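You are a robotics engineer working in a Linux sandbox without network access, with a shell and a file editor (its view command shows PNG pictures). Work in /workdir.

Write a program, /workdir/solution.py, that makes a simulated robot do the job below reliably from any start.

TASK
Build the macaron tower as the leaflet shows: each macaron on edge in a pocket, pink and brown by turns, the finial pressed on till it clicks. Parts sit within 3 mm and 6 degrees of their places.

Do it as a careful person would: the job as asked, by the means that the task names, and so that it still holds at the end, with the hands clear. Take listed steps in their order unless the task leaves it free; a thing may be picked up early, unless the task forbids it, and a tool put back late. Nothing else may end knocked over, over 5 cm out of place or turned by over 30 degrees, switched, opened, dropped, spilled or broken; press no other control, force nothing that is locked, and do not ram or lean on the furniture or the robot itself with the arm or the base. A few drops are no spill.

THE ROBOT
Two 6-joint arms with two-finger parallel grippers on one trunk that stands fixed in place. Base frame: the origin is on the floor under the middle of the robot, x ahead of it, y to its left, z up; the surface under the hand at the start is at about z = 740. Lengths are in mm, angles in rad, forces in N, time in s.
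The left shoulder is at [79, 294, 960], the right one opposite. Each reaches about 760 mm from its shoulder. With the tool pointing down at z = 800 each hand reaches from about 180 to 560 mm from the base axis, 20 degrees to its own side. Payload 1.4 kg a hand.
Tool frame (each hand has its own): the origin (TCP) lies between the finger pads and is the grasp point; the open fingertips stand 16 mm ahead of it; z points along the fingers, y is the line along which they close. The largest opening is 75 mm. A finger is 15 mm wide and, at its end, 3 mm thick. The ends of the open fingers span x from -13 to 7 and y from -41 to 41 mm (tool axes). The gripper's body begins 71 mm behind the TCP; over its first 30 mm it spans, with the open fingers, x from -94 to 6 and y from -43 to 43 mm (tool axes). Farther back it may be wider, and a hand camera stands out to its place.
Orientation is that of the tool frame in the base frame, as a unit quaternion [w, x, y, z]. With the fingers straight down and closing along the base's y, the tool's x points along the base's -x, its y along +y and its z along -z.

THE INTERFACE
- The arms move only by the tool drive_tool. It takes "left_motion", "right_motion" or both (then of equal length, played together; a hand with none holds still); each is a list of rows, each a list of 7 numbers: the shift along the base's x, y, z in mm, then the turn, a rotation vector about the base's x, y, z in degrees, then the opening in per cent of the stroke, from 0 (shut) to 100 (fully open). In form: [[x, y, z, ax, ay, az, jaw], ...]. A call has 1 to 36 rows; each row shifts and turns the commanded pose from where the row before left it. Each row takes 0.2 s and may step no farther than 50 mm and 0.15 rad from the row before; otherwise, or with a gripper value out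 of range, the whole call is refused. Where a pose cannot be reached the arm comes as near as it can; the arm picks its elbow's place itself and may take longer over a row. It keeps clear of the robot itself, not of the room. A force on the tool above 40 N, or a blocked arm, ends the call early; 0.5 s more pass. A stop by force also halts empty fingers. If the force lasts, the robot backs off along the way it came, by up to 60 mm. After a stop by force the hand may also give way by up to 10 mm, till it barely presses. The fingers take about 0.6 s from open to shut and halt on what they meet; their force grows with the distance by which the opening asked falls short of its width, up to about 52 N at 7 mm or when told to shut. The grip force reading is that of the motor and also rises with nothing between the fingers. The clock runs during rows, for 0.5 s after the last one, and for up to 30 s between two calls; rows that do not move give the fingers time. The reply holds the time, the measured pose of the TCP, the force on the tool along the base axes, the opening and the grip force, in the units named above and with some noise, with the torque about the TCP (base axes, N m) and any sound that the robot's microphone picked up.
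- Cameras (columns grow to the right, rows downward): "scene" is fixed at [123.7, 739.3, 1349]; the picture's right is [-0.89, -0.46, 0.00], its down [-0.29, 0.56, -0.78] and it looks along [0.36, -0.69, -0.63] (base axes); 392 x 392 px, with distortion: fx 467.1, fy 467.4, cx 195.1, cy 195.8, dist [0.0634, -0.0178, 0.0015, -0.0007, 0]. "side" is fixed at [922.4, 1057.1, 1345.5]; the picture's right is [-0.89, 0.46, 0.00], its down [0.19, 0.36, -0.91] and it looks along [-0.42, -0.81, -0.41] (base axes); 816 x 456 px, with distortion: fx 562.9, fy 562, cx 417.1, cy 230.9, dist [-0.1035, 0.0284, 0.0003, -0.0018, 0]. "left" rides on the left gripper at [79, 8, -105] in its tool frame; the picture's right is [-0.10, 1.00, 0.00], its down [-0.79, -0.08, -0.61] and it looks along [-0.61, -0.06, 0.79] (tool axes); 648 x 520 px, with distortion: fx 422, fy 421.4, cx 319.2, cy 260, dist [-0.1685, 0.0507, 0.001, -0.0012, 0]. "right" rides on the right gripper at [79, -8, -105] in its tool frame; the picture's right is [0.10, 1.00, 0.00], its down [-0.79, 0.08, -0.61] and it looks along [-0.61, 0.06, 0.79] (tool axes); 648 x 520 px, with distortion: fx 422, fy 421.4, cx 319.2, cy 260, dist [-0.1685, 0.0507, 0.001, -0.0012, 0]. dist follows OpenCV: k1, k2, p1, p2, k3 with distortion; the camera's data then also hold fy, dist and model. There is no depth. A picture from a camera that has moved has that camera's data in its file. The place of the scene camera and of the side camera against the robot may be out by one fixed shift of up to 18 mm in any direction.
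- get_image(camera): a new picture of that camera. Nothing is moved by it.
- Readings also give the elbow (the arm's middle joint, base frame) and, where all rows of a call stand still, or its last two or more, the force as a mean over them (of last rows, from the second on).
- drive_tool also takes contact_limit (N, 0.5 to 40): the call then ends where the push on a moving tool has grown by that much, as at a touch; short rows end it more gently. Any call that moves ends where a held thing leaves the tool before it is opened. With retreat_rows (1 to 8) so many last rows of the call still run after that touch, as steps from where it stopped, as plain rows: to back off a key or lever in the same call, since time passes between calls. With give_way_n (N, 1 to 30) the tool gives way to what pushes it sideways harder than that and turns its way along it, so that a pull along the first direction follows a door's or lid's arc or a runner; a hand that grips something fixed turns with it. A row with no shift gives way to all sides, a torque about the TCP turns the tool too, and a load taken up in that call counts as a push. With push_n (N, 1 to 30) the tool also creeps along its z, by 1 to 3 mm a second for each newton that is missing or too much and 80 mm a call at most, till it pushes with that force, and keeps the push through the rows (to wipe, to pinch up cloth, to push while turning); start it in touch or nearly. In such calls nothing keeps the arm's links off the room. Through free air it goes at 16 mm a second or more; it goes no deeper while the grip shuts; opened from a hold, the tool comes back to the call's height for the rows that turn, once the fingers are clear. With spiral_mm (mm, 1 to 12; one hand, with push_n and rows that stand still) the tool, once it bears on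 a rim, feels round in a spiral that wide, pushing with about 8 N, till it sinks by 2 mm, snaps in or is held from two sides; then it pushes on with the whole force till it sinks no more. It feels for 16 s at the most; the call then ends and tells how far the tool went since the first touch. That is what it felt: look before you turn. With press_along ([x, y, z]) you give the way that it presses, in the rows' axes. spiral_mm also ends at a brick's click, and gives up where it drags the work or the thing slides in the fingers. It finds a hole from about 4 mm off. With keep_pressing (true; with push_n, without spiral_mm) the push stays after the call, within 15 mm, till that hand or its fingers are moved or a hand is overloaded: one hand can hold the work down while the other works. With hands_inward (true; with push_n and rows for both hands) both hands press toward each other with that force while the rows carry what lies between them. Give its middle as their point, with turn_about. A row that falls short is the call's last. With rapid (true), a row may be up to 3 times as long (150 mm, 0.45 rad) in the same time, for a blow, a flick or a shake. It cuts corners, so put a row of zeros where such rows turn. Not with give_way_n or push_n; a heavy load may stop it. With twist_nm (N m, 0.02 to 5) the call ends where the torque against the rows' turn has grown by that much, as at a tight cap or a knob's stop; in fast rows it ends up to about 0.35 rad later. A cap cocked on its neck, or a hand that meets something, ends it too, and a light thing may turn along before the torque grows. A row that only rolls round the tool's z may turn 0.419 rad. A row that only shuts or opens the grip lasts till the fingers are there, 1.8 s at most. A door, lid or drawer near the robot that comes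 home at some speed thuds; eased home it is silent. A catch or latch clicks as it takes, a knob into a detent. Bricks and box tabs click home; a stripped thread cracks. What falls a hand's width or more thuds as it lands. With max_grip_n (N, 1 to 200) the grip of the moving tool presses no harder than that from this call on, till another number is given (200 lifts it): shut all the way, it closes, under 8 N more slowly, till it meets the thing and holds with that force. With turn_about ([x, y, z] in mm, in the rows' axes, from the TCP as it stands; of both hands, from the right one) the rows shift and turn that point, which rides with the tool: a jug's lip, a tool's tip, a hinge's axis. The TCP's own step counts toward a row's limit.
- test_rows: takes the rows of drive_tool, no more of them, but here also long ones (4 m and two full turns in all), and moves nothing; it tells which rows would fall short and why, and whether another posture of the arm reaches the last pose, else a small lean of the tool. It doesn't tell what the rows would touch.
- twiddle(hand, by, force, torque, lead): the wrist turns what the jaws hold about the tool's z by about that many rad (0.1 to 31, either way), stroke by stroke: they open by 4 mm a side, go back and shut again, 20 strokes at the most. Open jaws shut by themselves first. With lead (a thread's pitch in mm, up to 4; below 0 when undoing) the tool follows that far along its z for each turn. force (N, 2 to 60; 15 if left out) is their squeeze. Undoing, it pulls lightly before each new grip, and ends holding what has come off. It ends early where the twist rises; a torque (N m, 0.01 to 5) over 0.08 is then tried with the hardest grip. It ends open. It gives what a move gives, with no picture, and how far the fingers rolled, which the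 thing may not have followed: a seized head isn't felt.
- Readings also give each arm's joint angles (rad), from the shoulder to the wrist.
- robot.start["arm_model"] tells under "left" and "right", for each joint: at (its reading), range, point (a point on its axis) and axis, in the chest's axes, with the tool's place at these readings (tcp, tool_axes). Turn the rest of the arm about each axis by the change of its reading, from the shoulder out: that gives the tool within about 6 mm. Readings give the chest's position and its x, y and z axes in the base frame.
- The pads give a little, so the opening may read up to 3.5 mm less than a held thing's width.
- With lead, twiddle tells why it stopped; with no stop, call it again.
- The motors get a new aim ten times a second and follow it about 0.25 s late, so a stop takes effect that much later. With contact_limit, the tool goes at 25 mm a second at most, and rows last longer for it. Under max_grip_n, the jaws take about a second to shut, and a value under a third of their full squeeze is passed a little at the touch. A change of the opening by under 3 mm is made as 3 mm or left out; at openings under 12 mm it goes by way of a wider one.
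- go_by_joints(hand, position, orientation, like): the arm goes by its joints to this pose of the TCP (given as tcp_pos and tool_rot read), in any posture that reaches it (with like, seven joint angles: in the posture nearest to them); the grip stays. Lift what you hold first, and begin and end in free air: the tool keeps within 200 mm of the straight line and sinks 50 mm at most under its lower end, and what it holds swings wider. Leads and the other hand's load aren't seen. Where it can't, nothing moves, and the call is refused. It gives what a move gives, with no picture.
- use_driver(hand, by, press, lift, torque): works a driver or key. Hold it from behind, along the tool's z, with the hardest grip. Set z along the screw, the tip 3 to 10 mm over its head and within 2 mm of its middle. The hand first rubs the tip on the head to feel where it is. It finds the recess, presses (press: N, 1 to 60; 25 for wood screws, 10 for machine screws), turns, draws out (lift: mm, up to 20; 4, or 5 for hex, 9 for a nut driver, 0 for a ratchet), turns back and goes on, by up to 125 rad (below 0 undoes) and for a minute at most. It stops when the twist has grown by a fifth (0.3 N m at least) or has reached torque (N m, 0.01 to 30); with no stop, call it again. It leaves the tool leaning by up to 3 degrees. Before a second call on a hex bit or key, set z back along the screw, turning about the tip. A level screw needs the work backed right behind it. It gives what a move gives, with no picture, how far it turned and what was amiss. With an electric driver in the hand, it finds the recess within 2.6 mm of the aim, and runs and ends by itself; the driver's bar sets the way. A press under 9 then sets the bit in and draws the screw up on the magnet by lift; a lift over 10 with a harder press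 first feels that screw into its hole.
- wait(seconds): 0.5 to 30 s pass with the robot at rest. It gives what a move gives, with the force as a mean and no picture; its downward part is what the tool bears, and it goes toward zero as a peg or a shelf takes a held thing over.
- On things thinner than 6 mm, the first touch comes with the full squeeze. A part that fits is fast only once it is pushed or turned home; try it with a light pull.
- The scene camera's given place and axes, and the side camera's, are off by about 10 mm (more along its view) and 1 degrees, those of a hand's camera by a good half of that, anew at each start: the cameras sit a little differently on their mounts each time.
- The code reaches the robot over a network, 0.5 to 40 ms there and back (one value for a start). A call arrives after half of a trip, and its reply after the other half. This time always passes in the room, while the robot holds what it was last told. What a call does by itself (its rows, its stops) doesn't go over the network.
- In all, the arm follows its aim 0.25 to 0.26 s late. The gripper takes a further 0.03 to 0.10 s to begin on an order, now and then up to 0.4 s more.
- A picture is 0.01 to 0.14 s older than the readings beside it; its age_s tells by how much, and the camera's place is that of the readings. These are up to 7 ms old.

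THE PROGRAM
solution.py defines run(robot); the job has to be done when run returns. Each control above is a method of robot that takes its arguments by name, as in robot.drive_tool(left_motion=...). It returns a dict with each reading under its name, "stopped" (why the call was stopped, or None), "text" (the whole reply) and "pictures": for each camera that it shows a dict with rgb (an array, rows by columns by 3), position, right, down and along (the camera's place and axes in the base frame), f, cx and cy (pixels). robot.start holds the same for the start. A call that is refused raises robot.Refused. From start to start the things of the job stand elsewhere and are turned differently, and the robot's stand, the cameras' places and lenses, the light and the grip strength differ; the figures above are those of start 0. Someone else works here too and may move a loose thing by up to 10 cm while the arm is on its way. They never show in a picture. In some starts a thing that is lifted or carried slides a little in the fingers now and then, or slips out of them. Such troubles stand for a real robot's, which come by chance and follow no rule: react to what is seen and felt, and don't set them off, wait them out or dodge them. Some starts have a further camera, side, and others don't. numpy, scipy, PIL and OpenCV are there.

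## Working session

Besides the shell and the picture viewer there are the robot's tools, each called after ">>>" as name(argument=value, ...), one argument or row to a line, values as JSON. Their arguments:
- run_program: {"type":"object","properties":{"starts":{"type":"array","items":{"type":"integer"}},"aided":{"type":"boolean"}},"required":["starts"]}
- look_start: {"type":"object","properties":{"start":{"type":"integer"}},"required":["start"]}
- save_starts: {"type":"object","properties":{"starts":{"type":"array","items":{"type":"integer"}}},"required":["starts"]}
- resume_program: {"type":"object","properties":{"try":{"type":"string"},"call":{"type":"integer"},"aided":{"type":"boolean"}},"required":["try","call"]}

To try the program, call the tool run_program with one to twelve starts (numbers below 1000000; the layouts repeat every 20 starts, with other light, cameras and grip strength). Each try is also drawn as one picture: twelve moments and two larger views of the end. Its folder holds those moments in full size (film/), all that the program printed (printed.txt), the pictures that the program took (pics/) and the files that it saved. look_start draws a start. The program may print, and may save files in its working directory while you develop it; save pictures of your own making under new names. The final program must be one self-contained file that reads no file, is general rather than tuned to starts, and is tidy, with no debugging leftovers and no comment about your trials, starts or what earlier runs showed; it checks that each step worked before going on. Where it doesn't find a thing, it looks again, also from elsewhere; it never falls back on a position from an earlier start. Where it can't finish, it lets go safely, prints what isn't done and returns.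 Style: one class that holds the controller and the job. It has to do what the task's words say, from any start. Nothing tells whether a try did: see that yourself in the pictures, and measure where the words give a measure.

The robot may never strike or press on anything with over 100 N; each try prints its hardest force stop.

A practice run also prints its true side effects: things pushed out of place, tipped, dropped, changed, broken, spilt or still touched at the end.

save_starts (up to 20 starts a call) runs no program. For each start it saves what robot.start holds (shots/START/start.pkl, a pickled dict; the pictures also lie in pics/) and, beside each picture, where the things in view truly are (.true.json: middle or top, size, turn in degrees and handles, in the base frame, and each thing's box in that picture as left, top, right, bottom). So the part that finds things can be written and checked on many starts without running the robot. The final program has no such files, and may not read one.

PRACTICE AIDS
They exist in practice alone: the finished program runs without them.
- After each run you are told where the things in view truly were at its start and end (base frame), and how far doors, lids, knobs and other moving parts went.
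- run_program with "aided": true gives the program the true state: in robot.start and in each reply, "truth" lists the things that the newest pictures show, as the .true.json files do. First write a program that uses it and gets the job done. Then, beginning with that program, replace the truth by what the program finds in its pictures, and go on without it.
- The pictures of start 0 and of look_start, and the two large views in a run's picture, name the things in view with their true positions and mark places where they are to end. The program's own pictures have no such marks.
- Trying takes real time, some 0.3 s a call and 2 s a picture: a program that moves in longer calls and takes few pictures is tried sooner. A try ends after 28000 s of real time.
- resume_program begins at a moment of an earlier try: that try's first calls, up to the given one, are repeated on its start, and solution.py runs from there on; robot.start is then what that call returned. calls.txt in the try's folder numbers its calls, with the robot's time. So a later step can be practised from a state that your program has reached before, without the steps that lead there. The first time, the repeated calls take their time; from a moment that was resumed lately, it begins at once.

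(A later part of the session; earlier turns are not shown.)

```bash
cd /workdir && cat src/40_see* src/45_outline*
```

```text
    # ---------------------------------------------------------------- pictures

    def look(self, arm):
        """A new picture from the hand's camera; its pose also gives the most exact joint angles."""
        picture = self.robot.get_image(camera=arm.name)["pictures"][arm.name]
        arm.q = self.solve(arm, self.camera_pose(picture) @ inv(arm.mount))
        return self.make_view(arm, picture)

    @staticmethod
    def optics(picture):
        return dict(focal=np.array([picture["f"], picture.get("fy", picture["f"])]), shape=picture["rgb"].shape[:2],
                    centre=np.array([picture["cx"], picture["cy"]]), lens=np.array(picture.get("dist", np.zeros(5)), float))

    def make_view(self, arm, picture):
        rgb = blur(picture["rgb"].astype(np.float32), 0.7)
        coarse = np.log(rgb[::4, ::4].reshape(-1, 3) + 4)
        cast = coarse - coarse.mean(1, keepdims=True)
        plain = (np.abs(cast).max(1) < 0.16) & (coarse.mean(1) > np.percentile(coarse.mean(1), 40)) & (coarse.max(1) < 5.5)
        red, green, blue = np.moveaxis(rgb * np.exp(-np.median(cast[plain], axis=0)).astype(np.float32), 2, 0)
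        grey = (red + green + blue) / 3
        return SimpleNamespace(**vars(self.foresee(arm, self.hand_at(arm), arm.width)), q=arm.q.copy(), masks={}, shades={},
                               grey=grey, light=np.log(grey + 8),
                               tint=np.dstack([(red - green) * 0.7071, (red + green - 2 * blue) * 0.4082]))

    def foresee(self, arm, hand, width):
        """Where the camera is at this pose of the hand, and which of its pixels the gripper leaves free."""
        view = record(arm=arm, width=width, pose=arm.eye, **arm.optics)
        hidden = np.zeros(view.shape, np.uint8)
        hidden[int(0.8 * len(hidden)):] = 1
        for finger in np.split(self.project(view, self.finger_points(width, np.linspace(16, -46, 14))), 2):
            pixels = finger.reshape(14, -1, 2).round().astype(np.int32)
            for slab in zip(pixels, pixels[1:]):
                cv2.fillConvexPoly(hidden, cv2.convexHull(np.vstack(slab)), 1)
        view.free = (1 - cv2.dilate(hidden, np.ones((9, 9), np.uint8))).astype(np.float32)
        view.free[:4] = view.free[:, :4] = view.free[:, -4:] = 0
        view.pose = hand @ arm.eye
        return view

    def renew(self, view):
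        """The same picture, placed by the latest calibration."""
        vars(view).update(vars(self.foresee(view.arm, self.hand_at(view.arm, view.q), view.width)), masks={})
        return view

    @staticmethod
    def from_hand(view):
        """The same picture, with the hand's frame in place of the room's."""
        return SimpleNamespace(**{**vars(view), "pose": view.arm.eye})

    @staticmethod
    def project(view, points):
        seen = (points - view.pose[:3, 3]) @ view.pose[:3, :3]
        flat = np.clip(seen[..., :2] / np.maximum(seen[..., 2:], 1), -3, 3)
        k1, k2, p1, p2, k3 = view.lens
        x, y, r = flat[..., 0], flat[..., 1], (flat ** 2).sum(-1)
        radial = 1 + r * (k1 + r * (k2 + r * k3))
        bent = [x * radial + 2 * p1 * x * y + p2 * (r + 2 * x * x), y * radial + p1 * (r + 2 * y * y) + 2 * p2 * x * y]
        return np.stack(bent, -1) * view.focal + view.centre

    @staticmethod
    def point_at(view, pixel, height):
        """Where the ray through a pixel is at this height."""
        matrix = np.c_[np.diag(view.focal), view.centre].tolist() + [[0, 0, 1]]
        flat = cv2.undistortPoints(np.array([[pixel]], float), np.array(matrix), view.lens).ravel()
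        ray = view.pose[:3, :3] @ np.r_[flat, 1]
        return view.pose[:3, 3] + ray * (height - view.pose[2, 3]) / min(ray[2], -0.05)

    def shade(self, view, colour):
        """How much of this colour each pixel has, from 0 for greys and other hues to about 1."""
        if colour not in view.shades:
            hue = self.HUES[colour]
            along, across = (view.tint @ np.float32([np.cos(a), np.sin(a)]) for a in (hue, hue + np.pi / 2))
            strength = np.maximum(along - 1.5 * np.maximum(np.abs(blur(across, 1)) - 0.15 * along, 0), 0)
            view.shades[colour] = strength / (np.maximum(cv2.dilate(strength, np.ones((7, 7))), 0.25 * blur(view.grey, 3)) + 1)
        return view.shades[colour]

    def mask(self, view, colour):
        """The pixels of this colour."""
        if colour not in view.masks:
            a, b = np.moveaxis(blur(view.tint, 0.8), 2, 0)
            strong = np.hypot(a, b) > 0.17 * (view.grey + 8) + 1.5
            view.masks[colour] = strong & (np.abs(wrap(np.arctan2(b, a) - self.HUES[colour])) < 14 * DEG) & (view.free > 0)
        return view.masks[colour]

    def blobs(self, view, colour, height):
        """Pixel, place at this height and seen area in square mm of each patch of this colour."""
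        scale = view.focal[0] / max(view.pose[2, 3] - height, 100)
        brush = cv2.getStructuringElement(cv2.MORPH_ELLIPSE, (2 * int(2.5 * scale) + 1,) * 2)
        whole = cv2.morphologyEx(self.mask(view, colour).astype(np.uint8), cv2.MORPH_CLOSE, brush)
        _, _, stats, pixels = cv2.connectedComponentsWithStats(whole)
        for count, pixel in zip(stats[1:, cv2.CC_STAT_AREA], pixels[1:]):
            if count >= 25:
                place = self.point_at(view, pixel, height)
                yield pixel, place, count * (norm(place - view.pose[:3, 3]) / view.focal[0]) ** 2

    # ---------------------------------------------------------------- fitting shapes to pictures

    def snap(self, view, image, edges, reach, strong, ridge=0.0):
        """Finds each edge in the image within reach pixels: a rise toward its bright side, or a bright ridge."""
        points, along, bright = edges
        pixels = self.project(view, points)
        normals = unit(self.project(view, points + 0.2 * along) - pixels) @ [[0, 1], [-1, 0]]
        spread = ((self.project(view, points + 0.2 * bright) - pixels) * normals).sum(1) / 0.2
        normals *= np.sign(spread)[:, None]
        half = np.maximum(np.abs(spread) * ridge, 2)[:, None] if ridge else 0.9
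        steps = np.arange(-np.ceil(2 * reach) - 1, np.ceil(2 * reach) + 2) / 2
        sideways = normals @ [[0, 1.5], [-1.5, 0]]
        low, middle, high = (sum(sample(image, (pixels + side * sideways)[:, None] + (steps + out * half)[..., None]
                                        * normals[:, None]) for side in (-1, 0, 1)) / 3 for out in (-1, 0, 1))
        if image.ndim == 3:
            contrast = unit(high[:, -3:].sum(1) - low[:, :3].sum(1))[:, None]
            low, high = (low * contrast).sum(2), (high * contrast).sum(2)
        rise = middle - np.maximum(low, high) + (2 * middle - low - high) / 4 if ridge else high - low
        before, here, after = rise[:, :-2], rise[:, 1:-1], rise[:, 2:]
        merit = np.where((here > before) & (here >= after), np.minimum(here, 3 * strong), 0)
        merit *= 1 - 0.6 * (steps[1:-1] / steps[-1]) ** 2
        best = np.arange(len(points)), merit.argmax(1)
        bend = np.minimum(before[best] - 2 * here[best] + after[best], -1e-9)
        offsets = steps[1:-1][best[1]] + np.clip((before[best] - after[best]) / bend / 4, -0.5, 0.5)
        weights = np.where(merit[best] > strong / 5, np.minimum(here[best] / strong, 1), 0)
        return record(view=view, points=points, pixels=pixels + offsets[:, None] * normals, normals=normals,
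                               weights=weights)

    def adjust(self, pose, matches, expected, doubt, tolerance):
        """Moves the pose so that its edges meet the matches; gives it with its support and its information."""
        own = [apply(inv(pose), match.points) for match in matches]
        weights = np.concatenate([match.weights for match in matches])

        def misses(at):
            return np.concatenate([((self.project(match.view, apply(at, points)) - match.pixels) * match.normals).sum(1)
                                   for match, points in zip(matches, own)])

        miss = misses(pose)
        slopes = np.stack([(misses(moved(pose, step)) - miss) * 1e4 for step in np.eye(6) * 1e-4], 1)
        for _ in range(3):
            trust = weights / (tolerance * (1 + (miss / tolerance) ** 2)) ** 2
            information = slopes.T @ (slopes * trust[:, None])
            pull = gap(pose, expected) / doubt ** 2 - slopes.T @ (trust * miss)
            pose = moved(pose, np.linalg.solve(information + np.diag(doubt ** -2.0), pull))
            miss = misses(pose)
        return pose, (weights * (np.abs(miss) < max(tolerance, 1.2))).sum(), information

    def pocket_edges(self, tier, lines):
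        """Points, directions and bright sides of lines on top of the pockets' walls: (inset, side) each."""
        half = np.array(self.POCKET)
        edges = []
        for (inset, side), sign, (across, along, count) in itertools.product(lines, (-1, 1), ((X, Y, 7), (Y, X, 4))):
            for at in np.linspace(-1, 1, count) * (half @ along[:2] - 3.5):
                place = tier.ring * X + self.WALL_TOP * Z + sign * (half @ across[:2] + inset) * across + at * along
                edges.append((place, along, sign * side * across))
        return np.concatenate([apply(turn, edges) for turn in spins(tier.pitch)]).transpose(1, 0, 2)

    def make_part(self, colour, pose=None):
        """A macaron of this colour or, if it is gold, the finial with its ball at the upper end."""
        if colour == "gold":
            end = self.FINIAL / 2
            return record(name="finial", colour=colour, pose=pose, grip=15, twins=spins(2 * self.NOTCH), solids=[post(self.KNOB, -end, end)],
                          parts=[post(self.KNOB, -end, self.KNOB - end), ball(self.KNOB, end - self.KNOB)])
        shell = [(19.3, 2.0), (20.3, 2.7), (20.6, 3.6)]
        shell += [(20.6 * np.cos(a) ** 0.75, 5.2 + 6.1 * np.sin(a) ** 0.75) for a in np.linspace(0, 1.45, 8)]
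        return record(name=colour + " macaron", colour=colour, pose=pose, grip=3,
                      twins=np.vstack([spins(self.NOTCH), frame(np.pi * X) @ spins(self.NOTCH)]),
                      solids=[post(self.RADIUS, -self.THICK / 2, self.THICK / 2)],
                      parts=[solid(*shell), solid(*[(r, -z) for r, z in reversed(shell)]), post(19.2, -2, 2)])

    def make_tier(self, name):
        tier = record(name=name, pose=None, colour=None, grip=60, **self.TIERS[name])
        tier.parts = [post(tier.rim, -tier.base, 0), post(self.COLUMN, 0, self.COLUMN_TOP), post(6, 0, self.PEG_TOP)]
        tier.solids = tier.parts + [post(tier.rim, 0, self.WALL_TOP)]
        tier.twins, tier.pitch = spins(tier.notch), 2 * np.pi / tier.pockets
        tier.ridges = self.pocket_edges(tier, [(self.WALL / 2, 1)])
        out = np.array([(np.cos(a), np.sin(a), 0) for a in np.arange(0, 2 * np.pi, 7 / tier.rim)])
        tier.edges = np.hstack([self.pocket_edges(tier, [(0, 1), (self.WALL, -1)]), [out * tier.rim, np.cross(Z, out), -out]])
        return tier

    @staticmethod
    def distance(points, things, bodies="solids"):
        """How far each point is, at the least, from these things; below zero inside them."""
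        nearest = np.full(points.shape[:-1], 999.0)
        for thing in things:
            own = apply(inv(thing.pose), points)
            flat = np.stack([np.hypot(own[..., 0], own[..., 1]), own[..., 2]], -1)
            for body in getattr(thing, bodies):
                nearest = np.minimum(nearest, (flat @ body.normals.T - body.offsets).max(-1))
        return nearest

    def in_sight(self, view, points, others, margin=1.5):
        """Which of the points neither the gripper nor one of these things hides."""
        rays = points[:, None] + unit(view.pose[:3, 3] - points)[:, None] * np.arange(4, 124, 3.5)[:, None]
        free = sample(view.free, self.project(view, points)) > 0.99
        near = [thing for thing in others if self.distance(points[::4], [thing], "parts").min() < 120]
        free[free] = self.distance(rays[free], near, "parts").min(1) > margin
        return free

    def fit_tier(self, tier, view, start, doubt, reach, others=(), riders=()):
        """The tier's pose near start: by its empty pockets' walls and the macarons on it, then by its sharp edges."""
        pose, doubt = start, np.array(doubt, float)
        others = [*others, record(pose=start, parts=tier.parts[1:])]
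        scale = view.focal[0] / norm(start[:3, 3] - view.pose[:3, 3])
        empty = self.distance(apply(tier.pose if riders else start, tier.ridges[0]), riders) > 4

        def visible(edges, hiders):
            return edges[:, self.in_sight(view, apply(pose, edges[0]), hiders)] if edges.size else edges

        walls = [(view.light, visible(tier.ridges[:, empty], others), 0.08, 0.9 * self.WALL)]
        for rider in riders:
            edges = self.carried(inv(start), self.outline(view, rider, start @ inv(tier.pose) @ rider.pose))
            walls.append((self.shade(view, rider.colour), visible(edges[:, ::3], [o for o in others if o is not rider]), 0.1, 0))
        share, support, information = 0.0, 0.0, np.zeros((6, 6))
        for far in [far for far in (9, 6, 4, 2.5) if far <= reach] + [1.1, 0.9]:
            others[-1].pose = pose
            groups = walls if far > 2 else [(view.light, visible(tier.edges, others), 0.05, 0)]
            matches = [self.snap(view, image, self.carried(pose, edges), far * scale, strong, ridge)
                       for image, edges, strong, ridge in groups if edges.shape[1] > 3]
            if not matches:
                break
            pose, agreeing, information = self.adjust(pose, matches, start, doubt, max(0.3 * far * scale, 0.7))
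            if far > (5 if riders else 2):
                support, share = agreeing, agreeing / sum(len(match.points) for match in matches)
        return record(pose=pose, support=support, share=share, view=view, information=information,
                      good=share > (0.52 if riders else 0.62) and support > 22)

    @staticmethod
    def carried(pose, edges):
        """Edges, given in a body's frame, when the body is at this pose."""
        return np.array([apply(pose, edges[0]), edges[1] @ pose[:3, :3].T, edges[2] @ pose[:3, :3].T])

    def finger_points(self, width, levels):
        """Points on both fingers' cross sections at these levels along the tool."""
        far, thick = (np.interp(-levels, -self.FINGER[:, 0], column) for column in self.FINGER.T[1:])
        return np.array([(x, side * (width / 2 + y), z) for side in (-1, 1) for z, back, deep in zip(levels, far, thick)
                         for x in np.linspace(back, self.FINGER_SIDE, 5) for y in (0, deep)])

    def finger_edges(self, width):
        """The open fingers' outlines as the hand's camera sees them."""
        (tip, far, thin), (knee, back, thick), (root, _, thickest), _ = self.FINGER
        edges = []
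        for side in (-1, 1):
            near, inner = self.FINGER_SIDE, side * width / 2
            corners = np.array([(near, inner + side * thickest, root), (near, inner + side * thick, knee),
                                (near, inner + side * thin, tip), (near, inner, tip), (far, inner, tip), (back, inner, knee)])
            for a, b, count, bright in zip(corners, corners[1:], (8, 10, 2, 4, 10), (side * Y, side * Y, Z, Z, -X)):
                edges += [(a + (b - a) * at, unit(b - a), bright) for at in np.linspace(0, 1, count + 2)[1:-1]]
        return np.array(edges).transpose(1, 0, 2)

    def find_fingers(self, arm, views):
        """Finds where the camera sits against the fingers, from pictures of the open hand."""
        view = self.from_hand(views[0])
        light = np.mean([view.light for view in views], axis=0)
        points, along, bright = edges = self.finger_edges(arm.width)
        normals, soft = self.snap(view, light, edges, 1, 0.1).normals, blur(light, 2)
        shifts = np.mgrid[-18:19:1.5, -18:19:1.5, -24:25:2].reshape(3, -1).T @ arm.eye[:3, :3].T
        pixels = self.project(view, points + shifts[:, None])
        rise = sample(soft, pixels + 2.5 * normals) - sample(soft, pixels - 2.5 * normals)
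        pose = shift(shifts[np.clip(rise, -0.3, 0.3).sum(1).argmax()])
        grey = np.mean([view.grey / view.grey.mean() for view in views], axis=0)
        for reach in (6, 4, 3, 2):
            match = self.snap(view, grey, (apply(pose, points), along, bright), reach, 0.08)
            pose, support, _ = self.adjust(pose, [match], np.eye(4), np.repeat([8, 0.01], 3), reach / 3)
        if support < len(points) / 3:
            raise RuntimeError(f"the {arm.name} camera doesn't show its fingers")
        arm.eye = inv(pose) @ arm.eye
        return support

    def outline(self, view, thing, pose):
        """Points, directions and inner sides along the thing's outline, as it would be seen at this pose."""
        hulls, edges = [], []
        spacing = self.SPACING * view.focal[0] / norm(pose[:3, 3] - view.pose[:3, 3])
        for body in thing.parts:
            skin = apply(pose, body.skin)
            pixels = self.project(view, skin).astype(np.float32)
            order = cv2.convexHull(pixels, returnPoints=False).ravel()
            ring = np.r_[order, order[0]]
            lengths = np.r_[0, np.cumsum(norm(np.diff(pixels[ring], axis=0), axis=1))] + 1e-6 * np.arange(len(ring))
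            marks = np.linspace(0, lengths[-1], int(min(lengths[-1] / spacing, 150)) + 3, endpoint=False)
            before, points, after = (np.array([np.interp((marks + step) % lengths[-1], lengths, axis) for axis in skin[ring].T]).T
                                     for step in (-1, 0, 1))
            hulls.append(pixels[order])
            edges.append(np.array([points, unit(after - before), unit(points.mean(0) - points)]))
        for k, edge in enumerate(edges):
            pixels = self.project(view, edge[0]).tolist()
            edges[k] = edge[:, [all(cv2.pointPolygonTest(hull, at, True) < -1.5 for hull in hulls[:k] + hulls[k + 1:]) for at in pixels]]
        return np.hstack(edges)

    def fit_outline(self, thing, view, start, doubt, reach, others=()):
        """The pose near start at which the thing's outline meets the edge of its colour, and then the sharp edge there."""
        pose, doubt, shade = start, np.array(doubt, float), self.shade(view, thing.colour)
        scale, sharp = view.focal[0] / norm(start[:3, 3] - view.pose[:3, 3]), np.dstack([view.tint, 0.6 * view.grey]) / 35
        support = share = inside = 0.0
        for far in [far for far in (9, 6, 4, 2.5) if far <= reach] + [1.2, 0.8]:
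            edges = self.outline(view, thing, pose)
            edges = edges[:, self.in_sight(view, edges[0], others)] if edges.size else edges
            if edges.shape[1] < 6:
                break
            match = self.snap(view, shade if far > 2 else sharp, edges, far * scale, 0.1)
            inside = (sample(shade, self.project(view, edges[0] + 5 * edges[2])) > 0.3).mean()
            pose, support, _ = self.adjust(pose, [match], start, doubt, max(0.3 * far * scale, 0.7))
            share = support / len(match.points)
        return record(pose=pose, support=support, share=share, good=share > 0.65 and support > 22 and inside > 0.5)
```

```bash
cd /workdir && cat src/50_find* src/60_calib*
```

```text
    # ---------------------------------------------------------------- finding things

    def watch(self, arm, thing, far=230.0, roll=0.0, lean=-0.1, height=60.0):
        """Takes a picture from about that far off the thing, near this roll and lean; None where the arm can't."""
        self.park(self.other(arm))
        point, others = thing.pose[:3, 3], [other for other in self.things if other is not thing]
        sight, points = arm.eye[:3, :3] @ unit(np.array([0, -0.2, 1])), self.hand_points(arm, arm.width)
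        options = itertools.product(np.arange(-0.6, 0.9, 0.1), np.arange(0, 200, 35), np.arange(-1.8, 1.9, 0.3))
        for tip, more, turn in sorted(options, key=lambda o: (o[0] / 0.2) ** 2 + (o[1] / 70) ** 2 + 4 * abs(o[2] - roll)):
            hand = pointing(point, self.azimuth(arm, point) + turn, lean + tip) @ shift(-arm.eye[:3, 3] - (far + more) * sight)
            q = self.readings_for(arm, hand)
            ray = point + unit(apply(hand, arm.eye[:3, 3]) - point) * np.arange(40, far, 8)[:, None]
            if (self.slack(arm, q) > 0.08 and hand[2, 3] > self.table + height and self.clearance(arm, [q], points)[0] > 25
                    and self.distance(ray, others, "parts").min() > 8):
                self.travel(arm, hand)
                return self.look(arm)
        return None

    def hiders(self, thing, view):
        """All else that may hide a thing in this picture."""
        held = view.arm.held and record(pose=view.pose @ inv(view.arm.eye) @ view.arm.grasp, parts=view.arm.held.parts)
        return [other for other in self.things + [held] if other and other is not thing and other not in self.room]

    def riders(self, tier):
        """The macarons that stand on a tier."""
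        return [part for part in self.tower if part.colour in tier.colours]

    def refit(self, thing, view, doubt=(8, 8, 6, 0.02, 0.02, 0.1)):
        """Brings a thing's pose up to date from a picture, if it is about where it was."""
        others = self.hiders(thing, view)
        if thing.colour:
            for aside in (0 * X, 8 * X, -8 * X, 8 * Y, -8 * Y):
                fit = self.fit_outline(thing, view, shift(aside) @ thing.pose, doubt, 9, others)
                if fit.good:
                    break
        else:
            fit = self.fit_tier(thing, view, thing.pose, doubt, 9, others, self.riders(thing))
        self.log("refit", thing.name, int(fit.support), fit.share, gap(thing.pose, fit.pose) * np.repeat([1, 1 / DEG], 3))
        if fit.good:
            self.set_pose(thing, fit.pose)
        return fit.good

    def set_pose(self, thing, pose):
        """Notes a thing's new pose; the tower moves as one."""
        change = pose @ inv(thing.pose)
        for member in self.tower if thing in self.tower else [thing]:
            member.pose = change @ member.pose

    def confirm(self, thing, view):
        """Brings a thing's pose up to date from a picture; that it has left its place is an error."""
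        if view and self.refit(thing, view):
            return
        before = thing.pose
        if not view or thing.colour or not self.respot(thing, view):
            self.lose(thing)
        if thing in self.missing or norm(gap(before, thing.pose) * np.repeat([1, 80], 3)) > 18:
            raise RuntimeError(f"the {thing.name} isn't where it was")

    def lose(self, thing):
        """Notes that a thing has to be looked for."""
        self.missing.append(thing)
        if thing.colour:
            self.parts = [part for part in self.parts if part is not thing]
            self.tower = [member for member in self.tower if member is not thing]

    def refit_held(self, arm, view):
        """Finds how the thing sits in the hand, where it may have slid; false if the picture doesn't tell."""
        fitter = self.fit_outline if arm.held.colour else self.fit_tier
        for slid in (0 * Z, 10 * Z, 10 * X, -10 * X):
            fit = fitter(arm.held, self.from_hand(view), shift(slid) @ arm.grasp, (6, 0.7, 6, 0.03, 0.1, 0.06), 9)
            self.log("held", arm.held.name, int(fit.support), fit.share, gap(arm.grasp, fit.pose) * np.repeat([1, 1 / DEG], 3), arm.width)
            if fit.good:
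                arm.grasp = fit.pose
                return True
        return False

    def spot_tiers(self, view, tiers, rough=False):
        """Fits these tiers around the gold pegs in a picture; rough allows for an arm that isn't calibrated."""
        ridges = blur(np.clip(view.light - blur(view.light, 4), -0.1, 0.1), 1.2) * view.free
        doubt = (25, 25, 25, 0.08, 0.08, 0.2) if rough else (8, 8, 5, 0.02, 0.02, 0.2)
        middle = (self.COLUMN_TOP + self.PEG_TOP) / 2
        heights = [(tier.pose[2, 3] if tier in self.tower else self.table + tier.base) + middle for tier in tiers]
        for pixel, _, area in self.blobs(view, "gold", np.mean(heights)):
            if not 50 < area < 400:
                continue
            fits = []
            for tier, height in zip(tiers, heights):
                tries = self.random.normal(size=(1500 if rough else 500, 4)) * [0.4 * doubt[2], *[0.6 * doubt[3]] * 2, 9]
                peg = self.point_at(view, pixel, height)
                ray = unit(peg - view.pose[:3, 3])
                poses = np.array([frame((a, b, 0), peg + ray * far) @ frame(yaw * Z, -middle * Z) for far, a, b, yaw in tries])
                walls = tier.ridges[0, ::2] @ poses[:, :3, :3].transpose(0, 2, 1) + poses[:, None, :3, 3]
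                scores = sample(ridges, self.project(view, walls)).sum(1)
                fits += [(tier, self.fit_tier(tier, view, poses[best], doubt, 6)) for best in np.argsort(-scores)[:3]]
            tier, best = max(fits, key=lambda pair: pair[1].support * pair[1].share ** 2)
            self.log("spot", tier.name, int(best.support), best.share, best.pose[:3, 3]) if not rough else 0
            if best.share > (0.4 if self.riders(tier) else 0.75) and best.support > 30:
                yield tier, best

    def respot(self, tier, view):
        """Looks for a tier all over a picture; the macarons on the tower tell which of its pockets is which."""
        def likeness(pose):
            self.set_pose(tier, pose)
            shares = [self.filled(part, view) for part in self.tower if part.colour and tier in self.tower]
            return sum(share - 0.5 for share in shares if share is not None) - norm(gap(before, pose)[3:])

        before = tier.pose
        for _, fit in self.spot_tiers(view, [tier]):
            self.set_pose(tier, max(fit.pose @ spins(tier.pitch), key=likeness))
            if self.refit(tier, view):
                return True
            self.set_pose(tier, before)
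        return False

    def fit_patch(self, colour, view, pixel):
        """The best fit of a part to a patch of its colour: upright, on its side or else tipped, on the table or on a tier."""
        part, fits = self.make_part(colour), []
        levels = [self.table + 1] + [tier.pose[2, 3] + 4 for tier in self.tiers
                                     if norm((self.point_at(view, pixel, tier.pose[2, 3] + 20) - tier.pose[:3, 3])[:2]) < tier.rim]
        for tilt, yaws in ((0, 1), (90 * DEG, 12 if colour == "gold" else 6), (50 * DEG, 12)):
            for level, k in itertools.product(levels, range(yaws)):
                turn = frame(k * 30 * DEG * Z) @ frame(tilt * Y)
                start = shift(self.point_at(view, pixel, level - self.heights(part, turn).min())) @ turn
                fits.append(self.fit_outline(part, view, start, (8, 8, 3, 0.1, 0.1, 0.3), 6, self.tower))
            best = max(fits, key=lambda fit: fit.support * fit.share)
            part.pose, part.merit = best.pose, best.good * best.support * best.share ** 2
            if tilt and (not self.tower or best.good and best.share > 0.85):
                break
        return part

    @staticmethod
    def heights(thing, pose):
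        """How high the points of a thing's surface are at this pose."""
        return np.concatenate([apply(pose, body.skin)[:, 2] for body in thing.parts])

    def filled(self, part, view):
        """How much of the part has its colour in a picture; None if the picture doesn't show its place."""
        points = apply(part.pose, np.mgrid[-7:8:7, -7:8:7, -9:10:6].reshape(3, -1).T)
        seen = self.in_sight(view, points, [o for o in self.hiders(part, view) if o not in self.parts or o in self.tower], 3)
        if seen.mean() < 0.5 or norm(points[0] - view.pose[:3, 3]) > 560:
            return None
        return sample(self.mask(view, part.colour) * np.float32(1), self.project(view, points[seen])).mean()

    def spot_parts(self, views):
        """The loose macarons and the finial that these pictures agree on, the surest first."""
        patches = [(norm(place - view.pose[:3, 3]), view, pixel, place, colour) for view in views for colour in self.COUNTS
                   for pixel, place, area in self.blobs(view, colour, self.table + 18) if 400 < area < 2100 + 100 * len(self.tower)]
        tried, found = [], []
        for far, view, pixel, place, colour in sorted(patches, key=lambda patch: patch[0]):
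            merits = [part.merit for part in tried if part.colour == colour and norm((part.pose[:3, 3] - place)[:2]) < 25]
            if far < 560 and len(merits) < 4 and max(merits, default=0) < 80:
                tried.append(self.fit_patch(colour, view, pixel))
                self.log("patch", colour, int(far), tried[-1].pose[:3, 3], tried[-1].pose[:3, 2], tried[-1].merit, self.filled(tried[-1], view)) if len(views) == 1 and tried[-1].merit else 0
                ray = np.linspace(tried[-1].pose[:3, 3], view.pose[:3, 3], 60)[2:]
                hidden = self.distance(ray, [self.leaflet, *self.tower], "parts").min() < -3
                tried[-1].merit *= not hidden and (self.filled(tried[-1], view) or 0) > 0.45
        for part in sorted(tried, key=lambda part: -part.merit):
            shares = [share for share in (self.filled(part, view) for view in views) if share is not None]
            taken = any(norm(gap(other.pose, part.pose)[:3]) < 28 for other in found + self.tower if other.colour)
            if part.merit > 50 and not taken and np.median(shares) > 0.35:
                found.append(part)
        return found

    def restock(self, view):
        """Replaces what is known of the loose parts by what a picture shows of them."""
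        found = [part for part in self.spot_parts([view]) if cv2.pointPolygonTest(self.area, part.pose[:2, 3], True) > -150]
        for part in [part for part in self.parts if part not in self.tower]:
            share = self.filled(part, view)
            if share is not None and share < 0.05 or any(norm(gap(part.pose, new.pose)[:3]) < 24 for new in found):
                self.parts.remove(part)
        self.parts += found

    def lookouts(self, thing):
        """Pictures of the place where a thing was, from several sides, and then of the whole table."""
        near = self.nearest_arm(thing.pose[:3, 3])
        for arm, roll in ((near, 0), (near, 1.3), (self.other(near), 0), (near, -1.3)):
            yield self.watch(arm, thing, 290, roll, height=100)
        for aside, arm in itertools.product((0, 1), (near, self.other(near))):
            yield from self.sweep(arm, aside)

    def search(self, thing):
        """Looks for a tier, or for as many parts of a colour as the job needs; tells whether it found them."""
        for view in filter(None, self.lookouts(thing)):
            if not thing.colour and self.respot(thing, view):
                return True
            self.restock(view)
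            if thing.colour and len(self.of_colour(thing.colour)) >= self.COUNTS[thing.colour]:
                return True
        return False

    def of_colour(self, colour):
        return [part for part in self.parts if part.colour == colour]

    # ---------------------------------------------------------------- calibration

    def note_sighting(self, tier, fit):
        """Keeps a tier's pose as the camera saw it, to calibrate the arm by."""
        spread = inv(fit.information + np.eye(6) * 1e-3) + np.diag(np.repeat([1.0, 0.005], 3) ** 2)
        self.sightings.append(record(tier=tier, arm=fit.view.arm, q=fit.view.q, pose=inv(fit.view.pose) @ fit.pose,
                                              weights=np.linalg.cholesky(inv(spread)).T))

    def calibrate(self):
        """Finds the arms' errors and the tiers' places that explain all sightings of the tiers on the table."""
        tiers = list({id(sighting.tier): sighting.tier for sighting in self.sightings}.values())
        usual = np.r_[np.zeros(6), 0.002, 0.002, 0.01, 0.01, np.zeros(6)]
        doubt = np.r_[0.025, 0.04, 0.05, 0.07, 0.04, 0.05, 0.003, 0.003, 0.012, 0.015, [2] * 3, [0.008] * 3]

        def unpack(values):
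            table, places = 740 + values[32], values[33:].reshape(-1, 3)
            poses = {id(tier): frame(yaw * Z, (x, y, table + tier.base)) for tier, (x, y, yaw) in zip(tiers, places)}
            return dict(left=values[:16], right=values[16:32]), table, poses

        def misses(values, softness):
            errors, _, poses = unpack(values)
            rows = [(values[:32] - np.tile(usual, 2)) / np.tile(doubt, 2), values[32:33] / 1.5]
            for arm in self.arms:
                for hand in (self.above(arm, -0.3, 230, 230), self.above(arm, -0.3, 400, 30)):
                    rows.append(gap(hand, self.hand_at(arm, self.solve(arm, hand), errors[arm.name]))[:3] / 4)
            for seen in self.sightings:
                pose = self.hand_at(seen.arm, seen.q, errors[seen.arm.name]) @ seen.arm.eye @ seen.pose
                miss = seen.weights @ gap(spun_like(pose, poses[id(seen.tier)], seen.tier.pitch), poses[id(seen.tier)])
                rows.append(miss / (1 + miss @ miss / 60) ** softness)
            return np.concatenate(rows)

        values = np.r_[self.left.errors, self.right.errors, self.table - 740,
                       np.ravel([(*tier.pose[:2, 3], heading(tier.pose[:, 0])) for tier in tiers])]
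        for softness in (0.25, 0.5):
            values = least_squares(misses, values, x_scale="jac", max_nfev=15, ftol=1e-3, args=(softness,)).x
        errors, self.table, poses = unpack(values)
        for arm in self.arms:
            arm.errors = errors[arm.name]
        for tier in tiers:
            tier.pose = poses[id(tier)]
        return norm(misses(values, 0)[45:].reshape(-1, 6), axis=1)

    def sweep(self, arm, aside=0.0):
        """Pictures from above that cover the table on this arm's side; the hand keeps within the robot's width."""
        self.park(self.other(arm))
        points = self.hand_points(arm, arm.width)
        for yaw, reach, lean, roll in ((-0.1, 175, -0.05, 0), (-0.15, 270, 0, 1.3), (-0.1, 380, 0.1, 0.55),
                                       (-0.6, 370, 0.15, 0), (-0.75, 220, -0.12, 0), (-0.2, 230, 0, -1.7)):
            hand = self.above(arm, yaw - 0.2 * aside, reach + 30 * aside, 240 - 40 * aside, lean, roll + 0.3 * aside)
            if self.clearance(arm, [self.readings_for(arm, hand)], points)[0] > 25:
                self.travel(arm, hand, jaw=0)
                yield self.look(arm)

    def survey(self):
        """Finds all things, and calibrates both arms on the tiers."""
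        views, closer, self.sightings, self.parts, self.trays = [], [], [], [], []
        for aside in (0, 1):
            for view in itertools.chain(self.sweep(self.left, aside), self.sweep(self.right, aside)):
                views.append(view)
                for tier, fit in self.spot_tiers(view, self.tiers, rough=True):
                    tier.pose = fit.pose
                    self.note_sighting(tier, fit)
            if all(tier.pose is not None for tier in self.tiers):
                break
        else:
            raise RuntimeError("not all tiers were found")
        self.log("cal", self.calibrate())
        self.fence(views)
        for arm in reversed(self.arms):
            self.park(self.other(arm))
            self.drive(arm, [np.zeros(6)], jaw=self.STROKE)
            large, own = self.tiers[0], min(self.tiers[1:], key=lambda tier: norm(tier.pose[:3, 3] - arm.base))
            close = []
            for tier, roll, lean in ((own, 0, -0.3), (own, 1.2, 0.2), (large, 1.2, 0), (large, -1.2, 0.2), (own, -1.2, 0)):
                view = self.watch(arm, tier, 220, roll, lean, height=90)
                if not view:
                    continue
                close.append(view)
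                if len(close) == 1:
                    self.find_fingers(arm, close + [self.make_view(arm, self.robot.start["pictures"][arm.name])])
                for _, fit in self.spot_tiers(self.renew(close[-1]), [tier], rough=True):
                    self.log(arm.name, tier.name, int(fit.support), fit.share, gap(tier.pose, fit.pose))
                    if norm(gap(tier.pose, fit.pose)[:2]) > 20:
                        former, tier.pose = copy(tier), fit.pose
                        for seen in self.sightings:
                            seen.tier = former if seen.tier is tier else seen.tier
                    self.note_sighting(tier, fit)
            self.find_fingers(arm, close)
            closer += close
        self.log("cal", self.calibrate())
        foot = self.fence(views)
        found = self.spot_parts(views + [self.renew(view) for view in closer])
        for colour, count in self.COUNTS.items():
            self.parts += [part for part in found if part.colour == colour][:count]
        for part in self.parts:
            if part.colour != "gold":
                self.trays.append(fixture("tray", np.r_[part.pose[:2, 3], self.table], post(26, 0, 13), post(48, 0, 4)))
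                self.trays[-1].parts = ()
        covered = [apply(tier.pose @ turn, (tier.rim - 25) * X)[:2] for tier in self.tiers[1:] for turn in spins(0.5)]
        covered += [apply(foot, end * self.LEAFLET / 2 * Y)[:2] for end in (-1, 1)]
        self.area = cv2.convexHull(np.float32(covered + [thing.pose[:2, 3] for thing in self.tiers + self.parts]))
        self.log("FOUND", len(self.parts), [t.pose[:3, 3] for t in self.tiers + self.of_colour("gold")], self.table)
        for colour, count in self.COUNTS.items():
            if len(self.of_colour(colour)) < count:
                near = (self.of_colour(colour) or self.tiers)[-1]
                self.lose(self.make_part(colour, near.pose))
        return True

    def find_foot(self, views, origin, depth):
        """The middle of the nearest edge on the table, as long as the leaflet's, that is brighter on its far side.

        It is looked for up to this depth along the origin's x axis; the pose found has its x axis across the edge.
        """
        grid = apply(origin, np.mgrid[:depth:2, -450:451:6, :1][..., 0].transpose(1, 2, 0))
        rises, counts, lines = 0, 0.3, []
        for view in views:
            light, free = (sample(image, self.project(view, grid)) for image in (view.light, view.free))
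            seen = free[5:] * free[:-5]
            rises, counts = rises + seen * np.clip(light[5:] - light[:-5] - 0.04, -0.1, 0.1), counts + seen
        rows, columns = np.indices(rises.shape)
        for slope in np.arange(-0.24, 0.25, 0.015):
            along = sample(rises / counts, np.dstack([columns, rows + 3 * slope * (columns - 75)]))
            scores = cv2.blur(along, (self.LEAFLET // 6, 1), borderType=cv2.BORDER_CONSTANT)
            lines += [(scores[row, column], 2 * row + 5 + slope * (6 * column - 450), 6 * column - 450, slope)
                      for row, column in enumerate(scores.argmax(1))]
        best = max(lines)[0]
        nearest = min(far for score, far, _, _ in lines if score >= min(best, 0.6 * best))
        score, far, aside, slope = max(line for line in lines if line[1] < nearest + 30)
        self.log("FOOT", apply(origin, (far, aside, 0)), slope, score, best)
        return origin @ frame(-np.arctan(slope) * Z, (far, aside, 0))

    def fence(self, views):
        """Finds the wall on the right, which may have a sill, and the leaflet behind the large tier; gives its foot."""
        views, middle = [self.renew(view) for view in views], shift(*self.tiers[0].pose[:2, 3], self.table)
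        foot = self.find_foot(views, middle @ shift(90 * X), 340)
        side = self.find_foot(views, middle @ frame(-np.pi / 2 * Z, -430 * Y), 350)
        self.leaflet = fixture("leaflet", 0, post(310, -self.LEAFLET / 2 - 12, self.LEAFLET / 2 + 12))
        self.leaflet.pose = foot @ lying(305 * X, np.pi / 2)
        self.room = [self.leaflet, barrier("wall", side[:3, 3] + 25 * Y, Y, [(0, 0), (0, 900)], [(60, 290), (60, 380)]),
                     barrier("back", foot[:3, 3] + 110 * X, -X, [(0, 0), (-220, 400)])]
        return foot
```

```bash
cd /workdir && cat src/70_plan* src/75_handle*
```

```text
    # ---------------------------------------------------------------- planning grasps

    def grasps(self, thing, firm):
        """The ways to hold a thing: how much each is disliked, its pose in the hand, its width and the room around it."""
        leans = np.arange(-24, 24) * self.NOTCH
        if thing in self.tiers:
            return [record(dislike=0, pose=frame(a * Y, (-3, 0, 2)) @ frame(spin * Z, -38 * Z), width=2 * self.COLUMN, play=9)
                    for a in leans[np.cos(leans) < -0.6] for spin in np.arange(0, thing.notch - 0.01, self.NOTCH)]
        if thing.colour == "gold":
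            return self.finial_grasps(leans, firm)
        faces = record(dislike=0, pose=frame(np.pi / 2 * X, (-1, 0, 10)), width=self.THICK, play=5)
        return [faces] + [record(dislike=dislike, pose=frame(a * Y, (-1, 0, depth)), width=2 * self.RADIUS, play=4)
                          for a in leans[:24] - 3 * DEG for dislike, depth in ((2, 7), (3, 10))]

    def finial_grasps(self, leans, firm):
        """Firm grasps are on the sleeve. Others pinch the ball, or span from it to the sleeve's lower rim."""
        stem, across = self.FINIAL - self.KNOB, 2 * self.KNOB
        ball_at, skew, span = shift(0, 0, self.FINIAL / 2 - stem), np.arctan2(stem, self.KNOB), np.hypot(stem, self.KNOB) + self.KNOB
        kinds = [(0, shift(0, 0, 8), across), (0.8, shift(0, 0, 11), across)]
        if not firm:
            kinds += [(0.5, ball_at, across)] + [(2, frame(0.35 * side * X) @ ball_at, across) for side in (-1, 1)]
            kinds += [(3, frame(-side * skew * X, side * (span - across) / 2 * Y) @ ball_at, span) for side in (-1, 1)]
        return [record(dislike=dislike + shallow, pose=frame(a * Y, place) @ pose, width=width, play=7)
                for a in leans for shallow, place in ((0, (-2, 0, 7)), (0.7, (0.5, 0, 9))) for dislike, pose, width in kinds]

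    def holds(self, arm, thing, pose, grasp, limit, push=0):
        """Cost, readings and pose of the hand for each way to have this grasp on the thing at this pose, best first.

        Under a push of so many N a leaning wrist gives way, most of all sideways.
        """
        steep = np.interp(push, (0, self.FEEL, self.PRESS), (1.15, 0.65, 0.45))
        hands = (pose if thing in self.tiers else levelled(pose)) @ thing.twins @ inv(grasp.pose)
        options = []
        for hand in hands[(np.abs(hands[:, 2, 1]) < 0.1) & (hands[:, 2, 2] < -np.cos(steep))]:
            lean, glance = np.arccos(-hand[2, 2] - 1e-9), np.arccos(-hand[2, :3] @ arm.eye[:3, 2])
            cost = (2.5 * lean / steep) ** 2 + max(glance / 0.35 - 2, 0) ** 2
            if cost > limit or norm(apply(hand, -230 * Z) - arm.base) > 620:
                continue
            q = self.readings_for(arm, hand)
            high = self.readings_for(arm, shift(self.HOVER * Z) @ hand) if self.slack(arm, q) > 0.05 else q
            if self.slack(arm, high) > 0.05:
                strain = [(1.3 - q[2]) / 0.35, abs(q[5]) / 5, (abs(q[5]) - 1.7) / 0.3, (abs(high[3]) - 1.3) / 0.2,
                          (-arm.side * q[0] - 0.8) / 0.3, push * abs(q[4] - np.pi / 2) / 1.6]
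                cost += (np.maximum(strain, 0) ** 2).sum() + sum(a is arm and norm(q - bad) < 0.25 for a, bad in self.shunned)
                options.append(record(cost=cost, postures=(q, high), hand=hand))
        return sorted(options, key=lambda option: option.cost)

    def free_hold(self, arm, thing, pose, opening, options):
        """The best of these holds at which the open hand touches nothing; one that sees the thing is better."""
        points, best = self.hand_points(arm, opening), None
        others = [other for other in self.things if other is not thing]
        sunk = self.table - self.heights(thing, pose).min()
        sunk *= sunk > -8
        for option in options:
            if best and best.cost < option.cost:
                break
            room = self.clearance(arm, option.postures, points, [thing], sunk)
            if room[0] > 1.5 and room[1] > 6:
                eye = apply(shift(self.HOVER * Z) @ option.hand, arm.eye[:3, 3])
                option.blind = self.distance(np.linspace(pose[:3, 3], eye, 30)[4:], others, "parts").min() < 3
                option.cost += 4 * option.blind + max(0, 1 - room[0] / 4)
                best = option if not best or option.cost < best.cost else best
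        return best

    def plan(self, things, goal, start=None, limit=30.0, push=0):
        """The best way for an arm to take one of these things to the goal in one grasp; None if none is under the limit."""
        ways, best = [], None
        for arm, grasp in itertools.product(self.arms, self.grasps(things[0], firm=push > 0)):
            puts = None
            for thing in things:
                pose = thing.pose if start is None else start
                takes = self.holds(arm, thing, pose, grasp, limit) if puts != [] else []
                puts = self.holds(arm, thing, goal, grasp, limit, push) if takes and puts is None else puts
                if takes and puts:
                    ways.append((grasp.dislike + takes[0].cost + puts[0].cost, arm, thing, pose, grasp, takes, puts))
        for least, arm, thing, pose, grasp, takes, puts in sorted(ways, key=lambda way: way[0]):
            if least > limit:
                break
            put = self.free_hold(arm, thing, goal, grasp.width + 2 * self.EASE, [copy(option) for option in puts])
            take = put and self.free_hold(arm, thing, pose, grasp.width + 2 * grasp.play, takes)
            if take and grasp.dislike + take.cost + put.cost < limit:
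                limit = grasp.dislike + take.cost + put.cost
                best = record(cost=limit, arm=arm, thing=thing, grasp=grasp, take=take, put=put, goal=goal)
        return best

    def free_spots(self, thing, room):
        """Places on the table, among the things that were found on it, that have this much room around them."""
        grid = np.mgrid[200:700:10, -500:500:10].reshape(2, -1).T.astype(float)
        spots = np.array([(*spot, self.table + 2) for spot in grid if cv2.pointPolygonTest(self.area, spot, False) > 0])
        others = [other for other in self.things if other is not thing and not (thing in self.tower and other in self.tower)]
        return spots[np.minimum(self.distance(spots, others), self.distance(spots + 20 * Z, others)) > room] - 2 * Z

    def rests(self, thing):
        """Poses in which the thing can be put down on the table, at a few handy spots away from its edges."""
        spots, chosen = self.free_spots(thing, thing.solids[0].size + 25), []
        reach = np.array([norm(spots[:, :2] - arm.base[:2], axis=1) for arm in self.arms])
        inside = np.minimum([cv2.pointPolygonTest(self.area, spot[:2], True) for spot in spots], 70)
        inside += 1.5 * np.minimum(self.distance(spots + 20 * Z, [t for t in self.things if t is not thing]), 90)
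        for awkward in (np.abs(reach[0] - 400), np.abs(reach[1] - 400), reach.max(0)) * 2 if len(spots) else ():
            taken = np.array([norm(spots - spot, axis=1) < 70 for spot in chosen]).any(0)
            chosen.append(spots[(awkward - inside + 1e3 * taken).argmin()])
        as_it_is = heading(thing.pose[:, 2]) - self.azimuth(self.nearest_arm(thing.pose[:3, 3]), thing.pose[:3, 3])
        for spot in chosen:
            yaw = self.azimuth(self.nearest_arm(spot), spot)
            if thing in self.tiers:
                yield shift(spot + thing.base * Z)
            elif thing.colour == "gold":
                yield from (shift(spot + self.FINIAL / 2 * Z), *(lying(spot + self.KNOB * Z, yaw + a) for a in (0, np.pi, as_it_is)))
            else:
                yield from (shift(spot + self.THICK / 2 * Z), *(lying(spot + self.RADIUS * Z, yaw + a) for a in (0, np.pi / 2)))

    def stations(self, thing, goal, limit, push=0):
        """The cost and the pose of each rest from which the thing can be taken to the goal, best first."""
        ways = [(self.plan([thing], goal, rest, limit, push), rest) for rest in self.rests(thing)]
        return sorted(((way.cost, rest) for way, rest in ways if way), key=lambda station: station[0])

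    def detour(self, things, stations, limit):
        """The way to one of the stations that costs least with the way on from there; None if none is under the limit."""
        best = None
        for onward, rest in stations:
            way = self.plan(things, rest, limit=limit - onward)
            if way:
                best, limit = way, way.cost + onward
        return best

    def nearest_arm(self, point):
        return self.left if point[1] > 0 else self.right

    # ---------------------------------------------------------------- handling

    def take(self, way):
        """Looks at the thing from just above, goes down to it and shuts the fingers."""
        arm, thing, opening = way.arm, way.thing, way.grasp.width + 2 * way.grasp.play
        self.log("WAY", arm.name, thing.name, thing.pose[:3, 3], way.cost, way.grasp.width, way.take.postures[0], way.put.postures[0], way.take.blind, way.put.blind)
        self.way = way
        self.park(self.other(arm))
        own = inv(thing.pose) @ way.take.hand
        if way.take.blind:
            self.confirm(thing, self.watch(arm, thing, 170))
        self.travel(arm, shift(self.HOVER * Z) @ thing.pose @ own, jaw=opening + 20)
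        if not way.take.blind:
            self.confirm(thing, self.look(arm))
        self.approach(arm, thing.pose @ own, (28, 14, 5), jaw=opening + 2)
        for allowed in (2, 2.5, 3, 4):
            self.approach(arm, thing.pose @ own, (0,))
            if norm(gap(thing.pose @ own, self.hand_at(arm))[:3]) < allowed:
                break
        else:
            raise RuntimeError(f"the {arm.name} hand doesn't get down to the {thing.name}")
        self.drive(arm, [np.zeros(6)] * 2, jaw=0, max_grip_n=thing.grip)
        self.log("took", thing.name, gap(thing.pose @ own, self.hand_at(arm)) * np.repeat([1, 1 / DEG], 3), arm.width, self.reply[arm.name + "_grasp_force"])
        arm.held, arm.origin = thing, self.hand_at(arm)
        arm.grasp = inv(arm.origin) @ thing.pose
        arm.grasp[1, 3] = way.grasp.pose[1, 3]
        if not -5 < arm.width - way.grasp.width < 3:
            self.let_go(arm)
            self.lose(thing)
            raise RuntimeError(f"the {arm.name} hand didn't get hold of the {thing.name}")

    def let_go(self, arm, play=EASE):
        """Opens the fingers a little and goes straight up, till they are well above the thing."""
        thing = arm.held
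        self.set_pose(thing, self.hand_at(arm) @ arm.grasp)
        arm.held, top = None, self.heights(thing, thing.pose).max()
        self.drive(arm, [np.zeros(6)], jaw=arm.width + 2 * play + 2)
        self.follow(arm, self.upward(arm, top + 45 - self.hand_at(arm)[2, 3]), pace=14, rest=0)

    def aim(self, way):
        """The pose of the hand, near the planned one, at which what it holds is at the goal."""
        held = way.put.hand @ way.arm.grasp
        goal = spun_like(way.goal, held, way.thing.notch) if way.thing in self.tiers else aligned(held, way.goal)
        return goal @ inv(way.arm.grasp)

    def steer(self, way, tier=None, first=True):
        """Mends the aim by a picture of the held thing and of the tier under it; a later look may be hidden by the hand."""
        view = self.look(way.arm)
        if tier:
            before = tier.pose
            (self.confirm if first else self.refit)(tier, view)
            way.goal, way.put.hand = (tier.pose @ inv(before) @ pose for pose in (way.goal, way.put.hand))
        if not self.refit_held(way.arm, view) and tier:
            raise RuntimeError(f"the {way.thing.name} isn't in the {way.arm.name} hand as it should be")
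        return self.aim(way)

    def carry(self, way, aside=0.0):
        """Takes the thing and brings it over its goal, or that far to the side of it."""
        self.take(way)
        self.travel(way.arm, shift(self.HOVER * Z) @ self.aim(way) @ shift(aside * Y), rise=30, pace=24)

    def relocate(self, way):
        """Puts a thing down somewhere else on the table and looks how it has come to rest."""
        self.carry(way)
        self.approach(way.arm, self.steer(way), (20, 8, 4, 2.5))
        self.let_go(way.arm, 9)
        if not self.refit(way.thing, self.look(way.arm), (6, 6, 4, 0.1, 0.1, 0.1)):
            self.lose(way.thing)

    def route(self, things, goal, push=0):
        """The way that takes one of these things to the goal; None after one was only put where it is easier to get."""
        way = self.plan(things, goal, push=push)
        if way and way.cost < 9:
            return way
        stations = self.stations(things[0], goal, 12, push)
        step = self.detour(things, stations, way.cost - 2 if way else 18)
        if way and not step:
            return way
        for _, rest in stations[:4]:
            step = step or self.detour(things, self.stations(things[0], rest, 14), 45)
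        step = step or self.detour(things, stations, 45)
        step = step or self.detour(things, [(0, rest) for rest in self.rests(things[0]) if norm(gap(rest, things[0].pose)) > 40], 45)
        if not step:
            self.lose(things[0])
            raise RuntimeError(f"no hand can bring a {things[0].name} to its place")
        self.relocate(step)
        return None

    def empty_hand(self, arm):
        """Puts back what the hand holds, or notes that it has been dropped, and lifts the hand clear."""
        if arm.held:
            self.drive(arm, [np.zeros(6)] * 5)
        if arm.held and arm.width < 12:
            thing, arm.held = arm.held, None
            thing.pose = shift(*self.hand_at(arm)[:2, 3], self.table + 20)
            self.lose(thing)
        if arm.held:
            self.travel(arm, shift(self.HOVER * Z) @ arm.origin, rise=25)
            self.approach(arm, arm.origin, (20, 10, 5, 1))
            self.let_go(arm, 5)
        elif self.clearance(arm, [arm.q], self.hand_points(arm, arm.width), self.room + self.trunk)[0] < 8:
            self.follow(arm, self.upward(arm, self.HOVER), pace=14)

    def recover(self):
        """After a trouble: empties the hands and looks for what is missing; tells how many searches were in vain."""
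        vain = 0
        for arm in self.arms:
            self.empty_hand(arm)
        while self.missing:
            vain += not self.search(self.missing[-1])
            self.missing.pop()
        return vain
```

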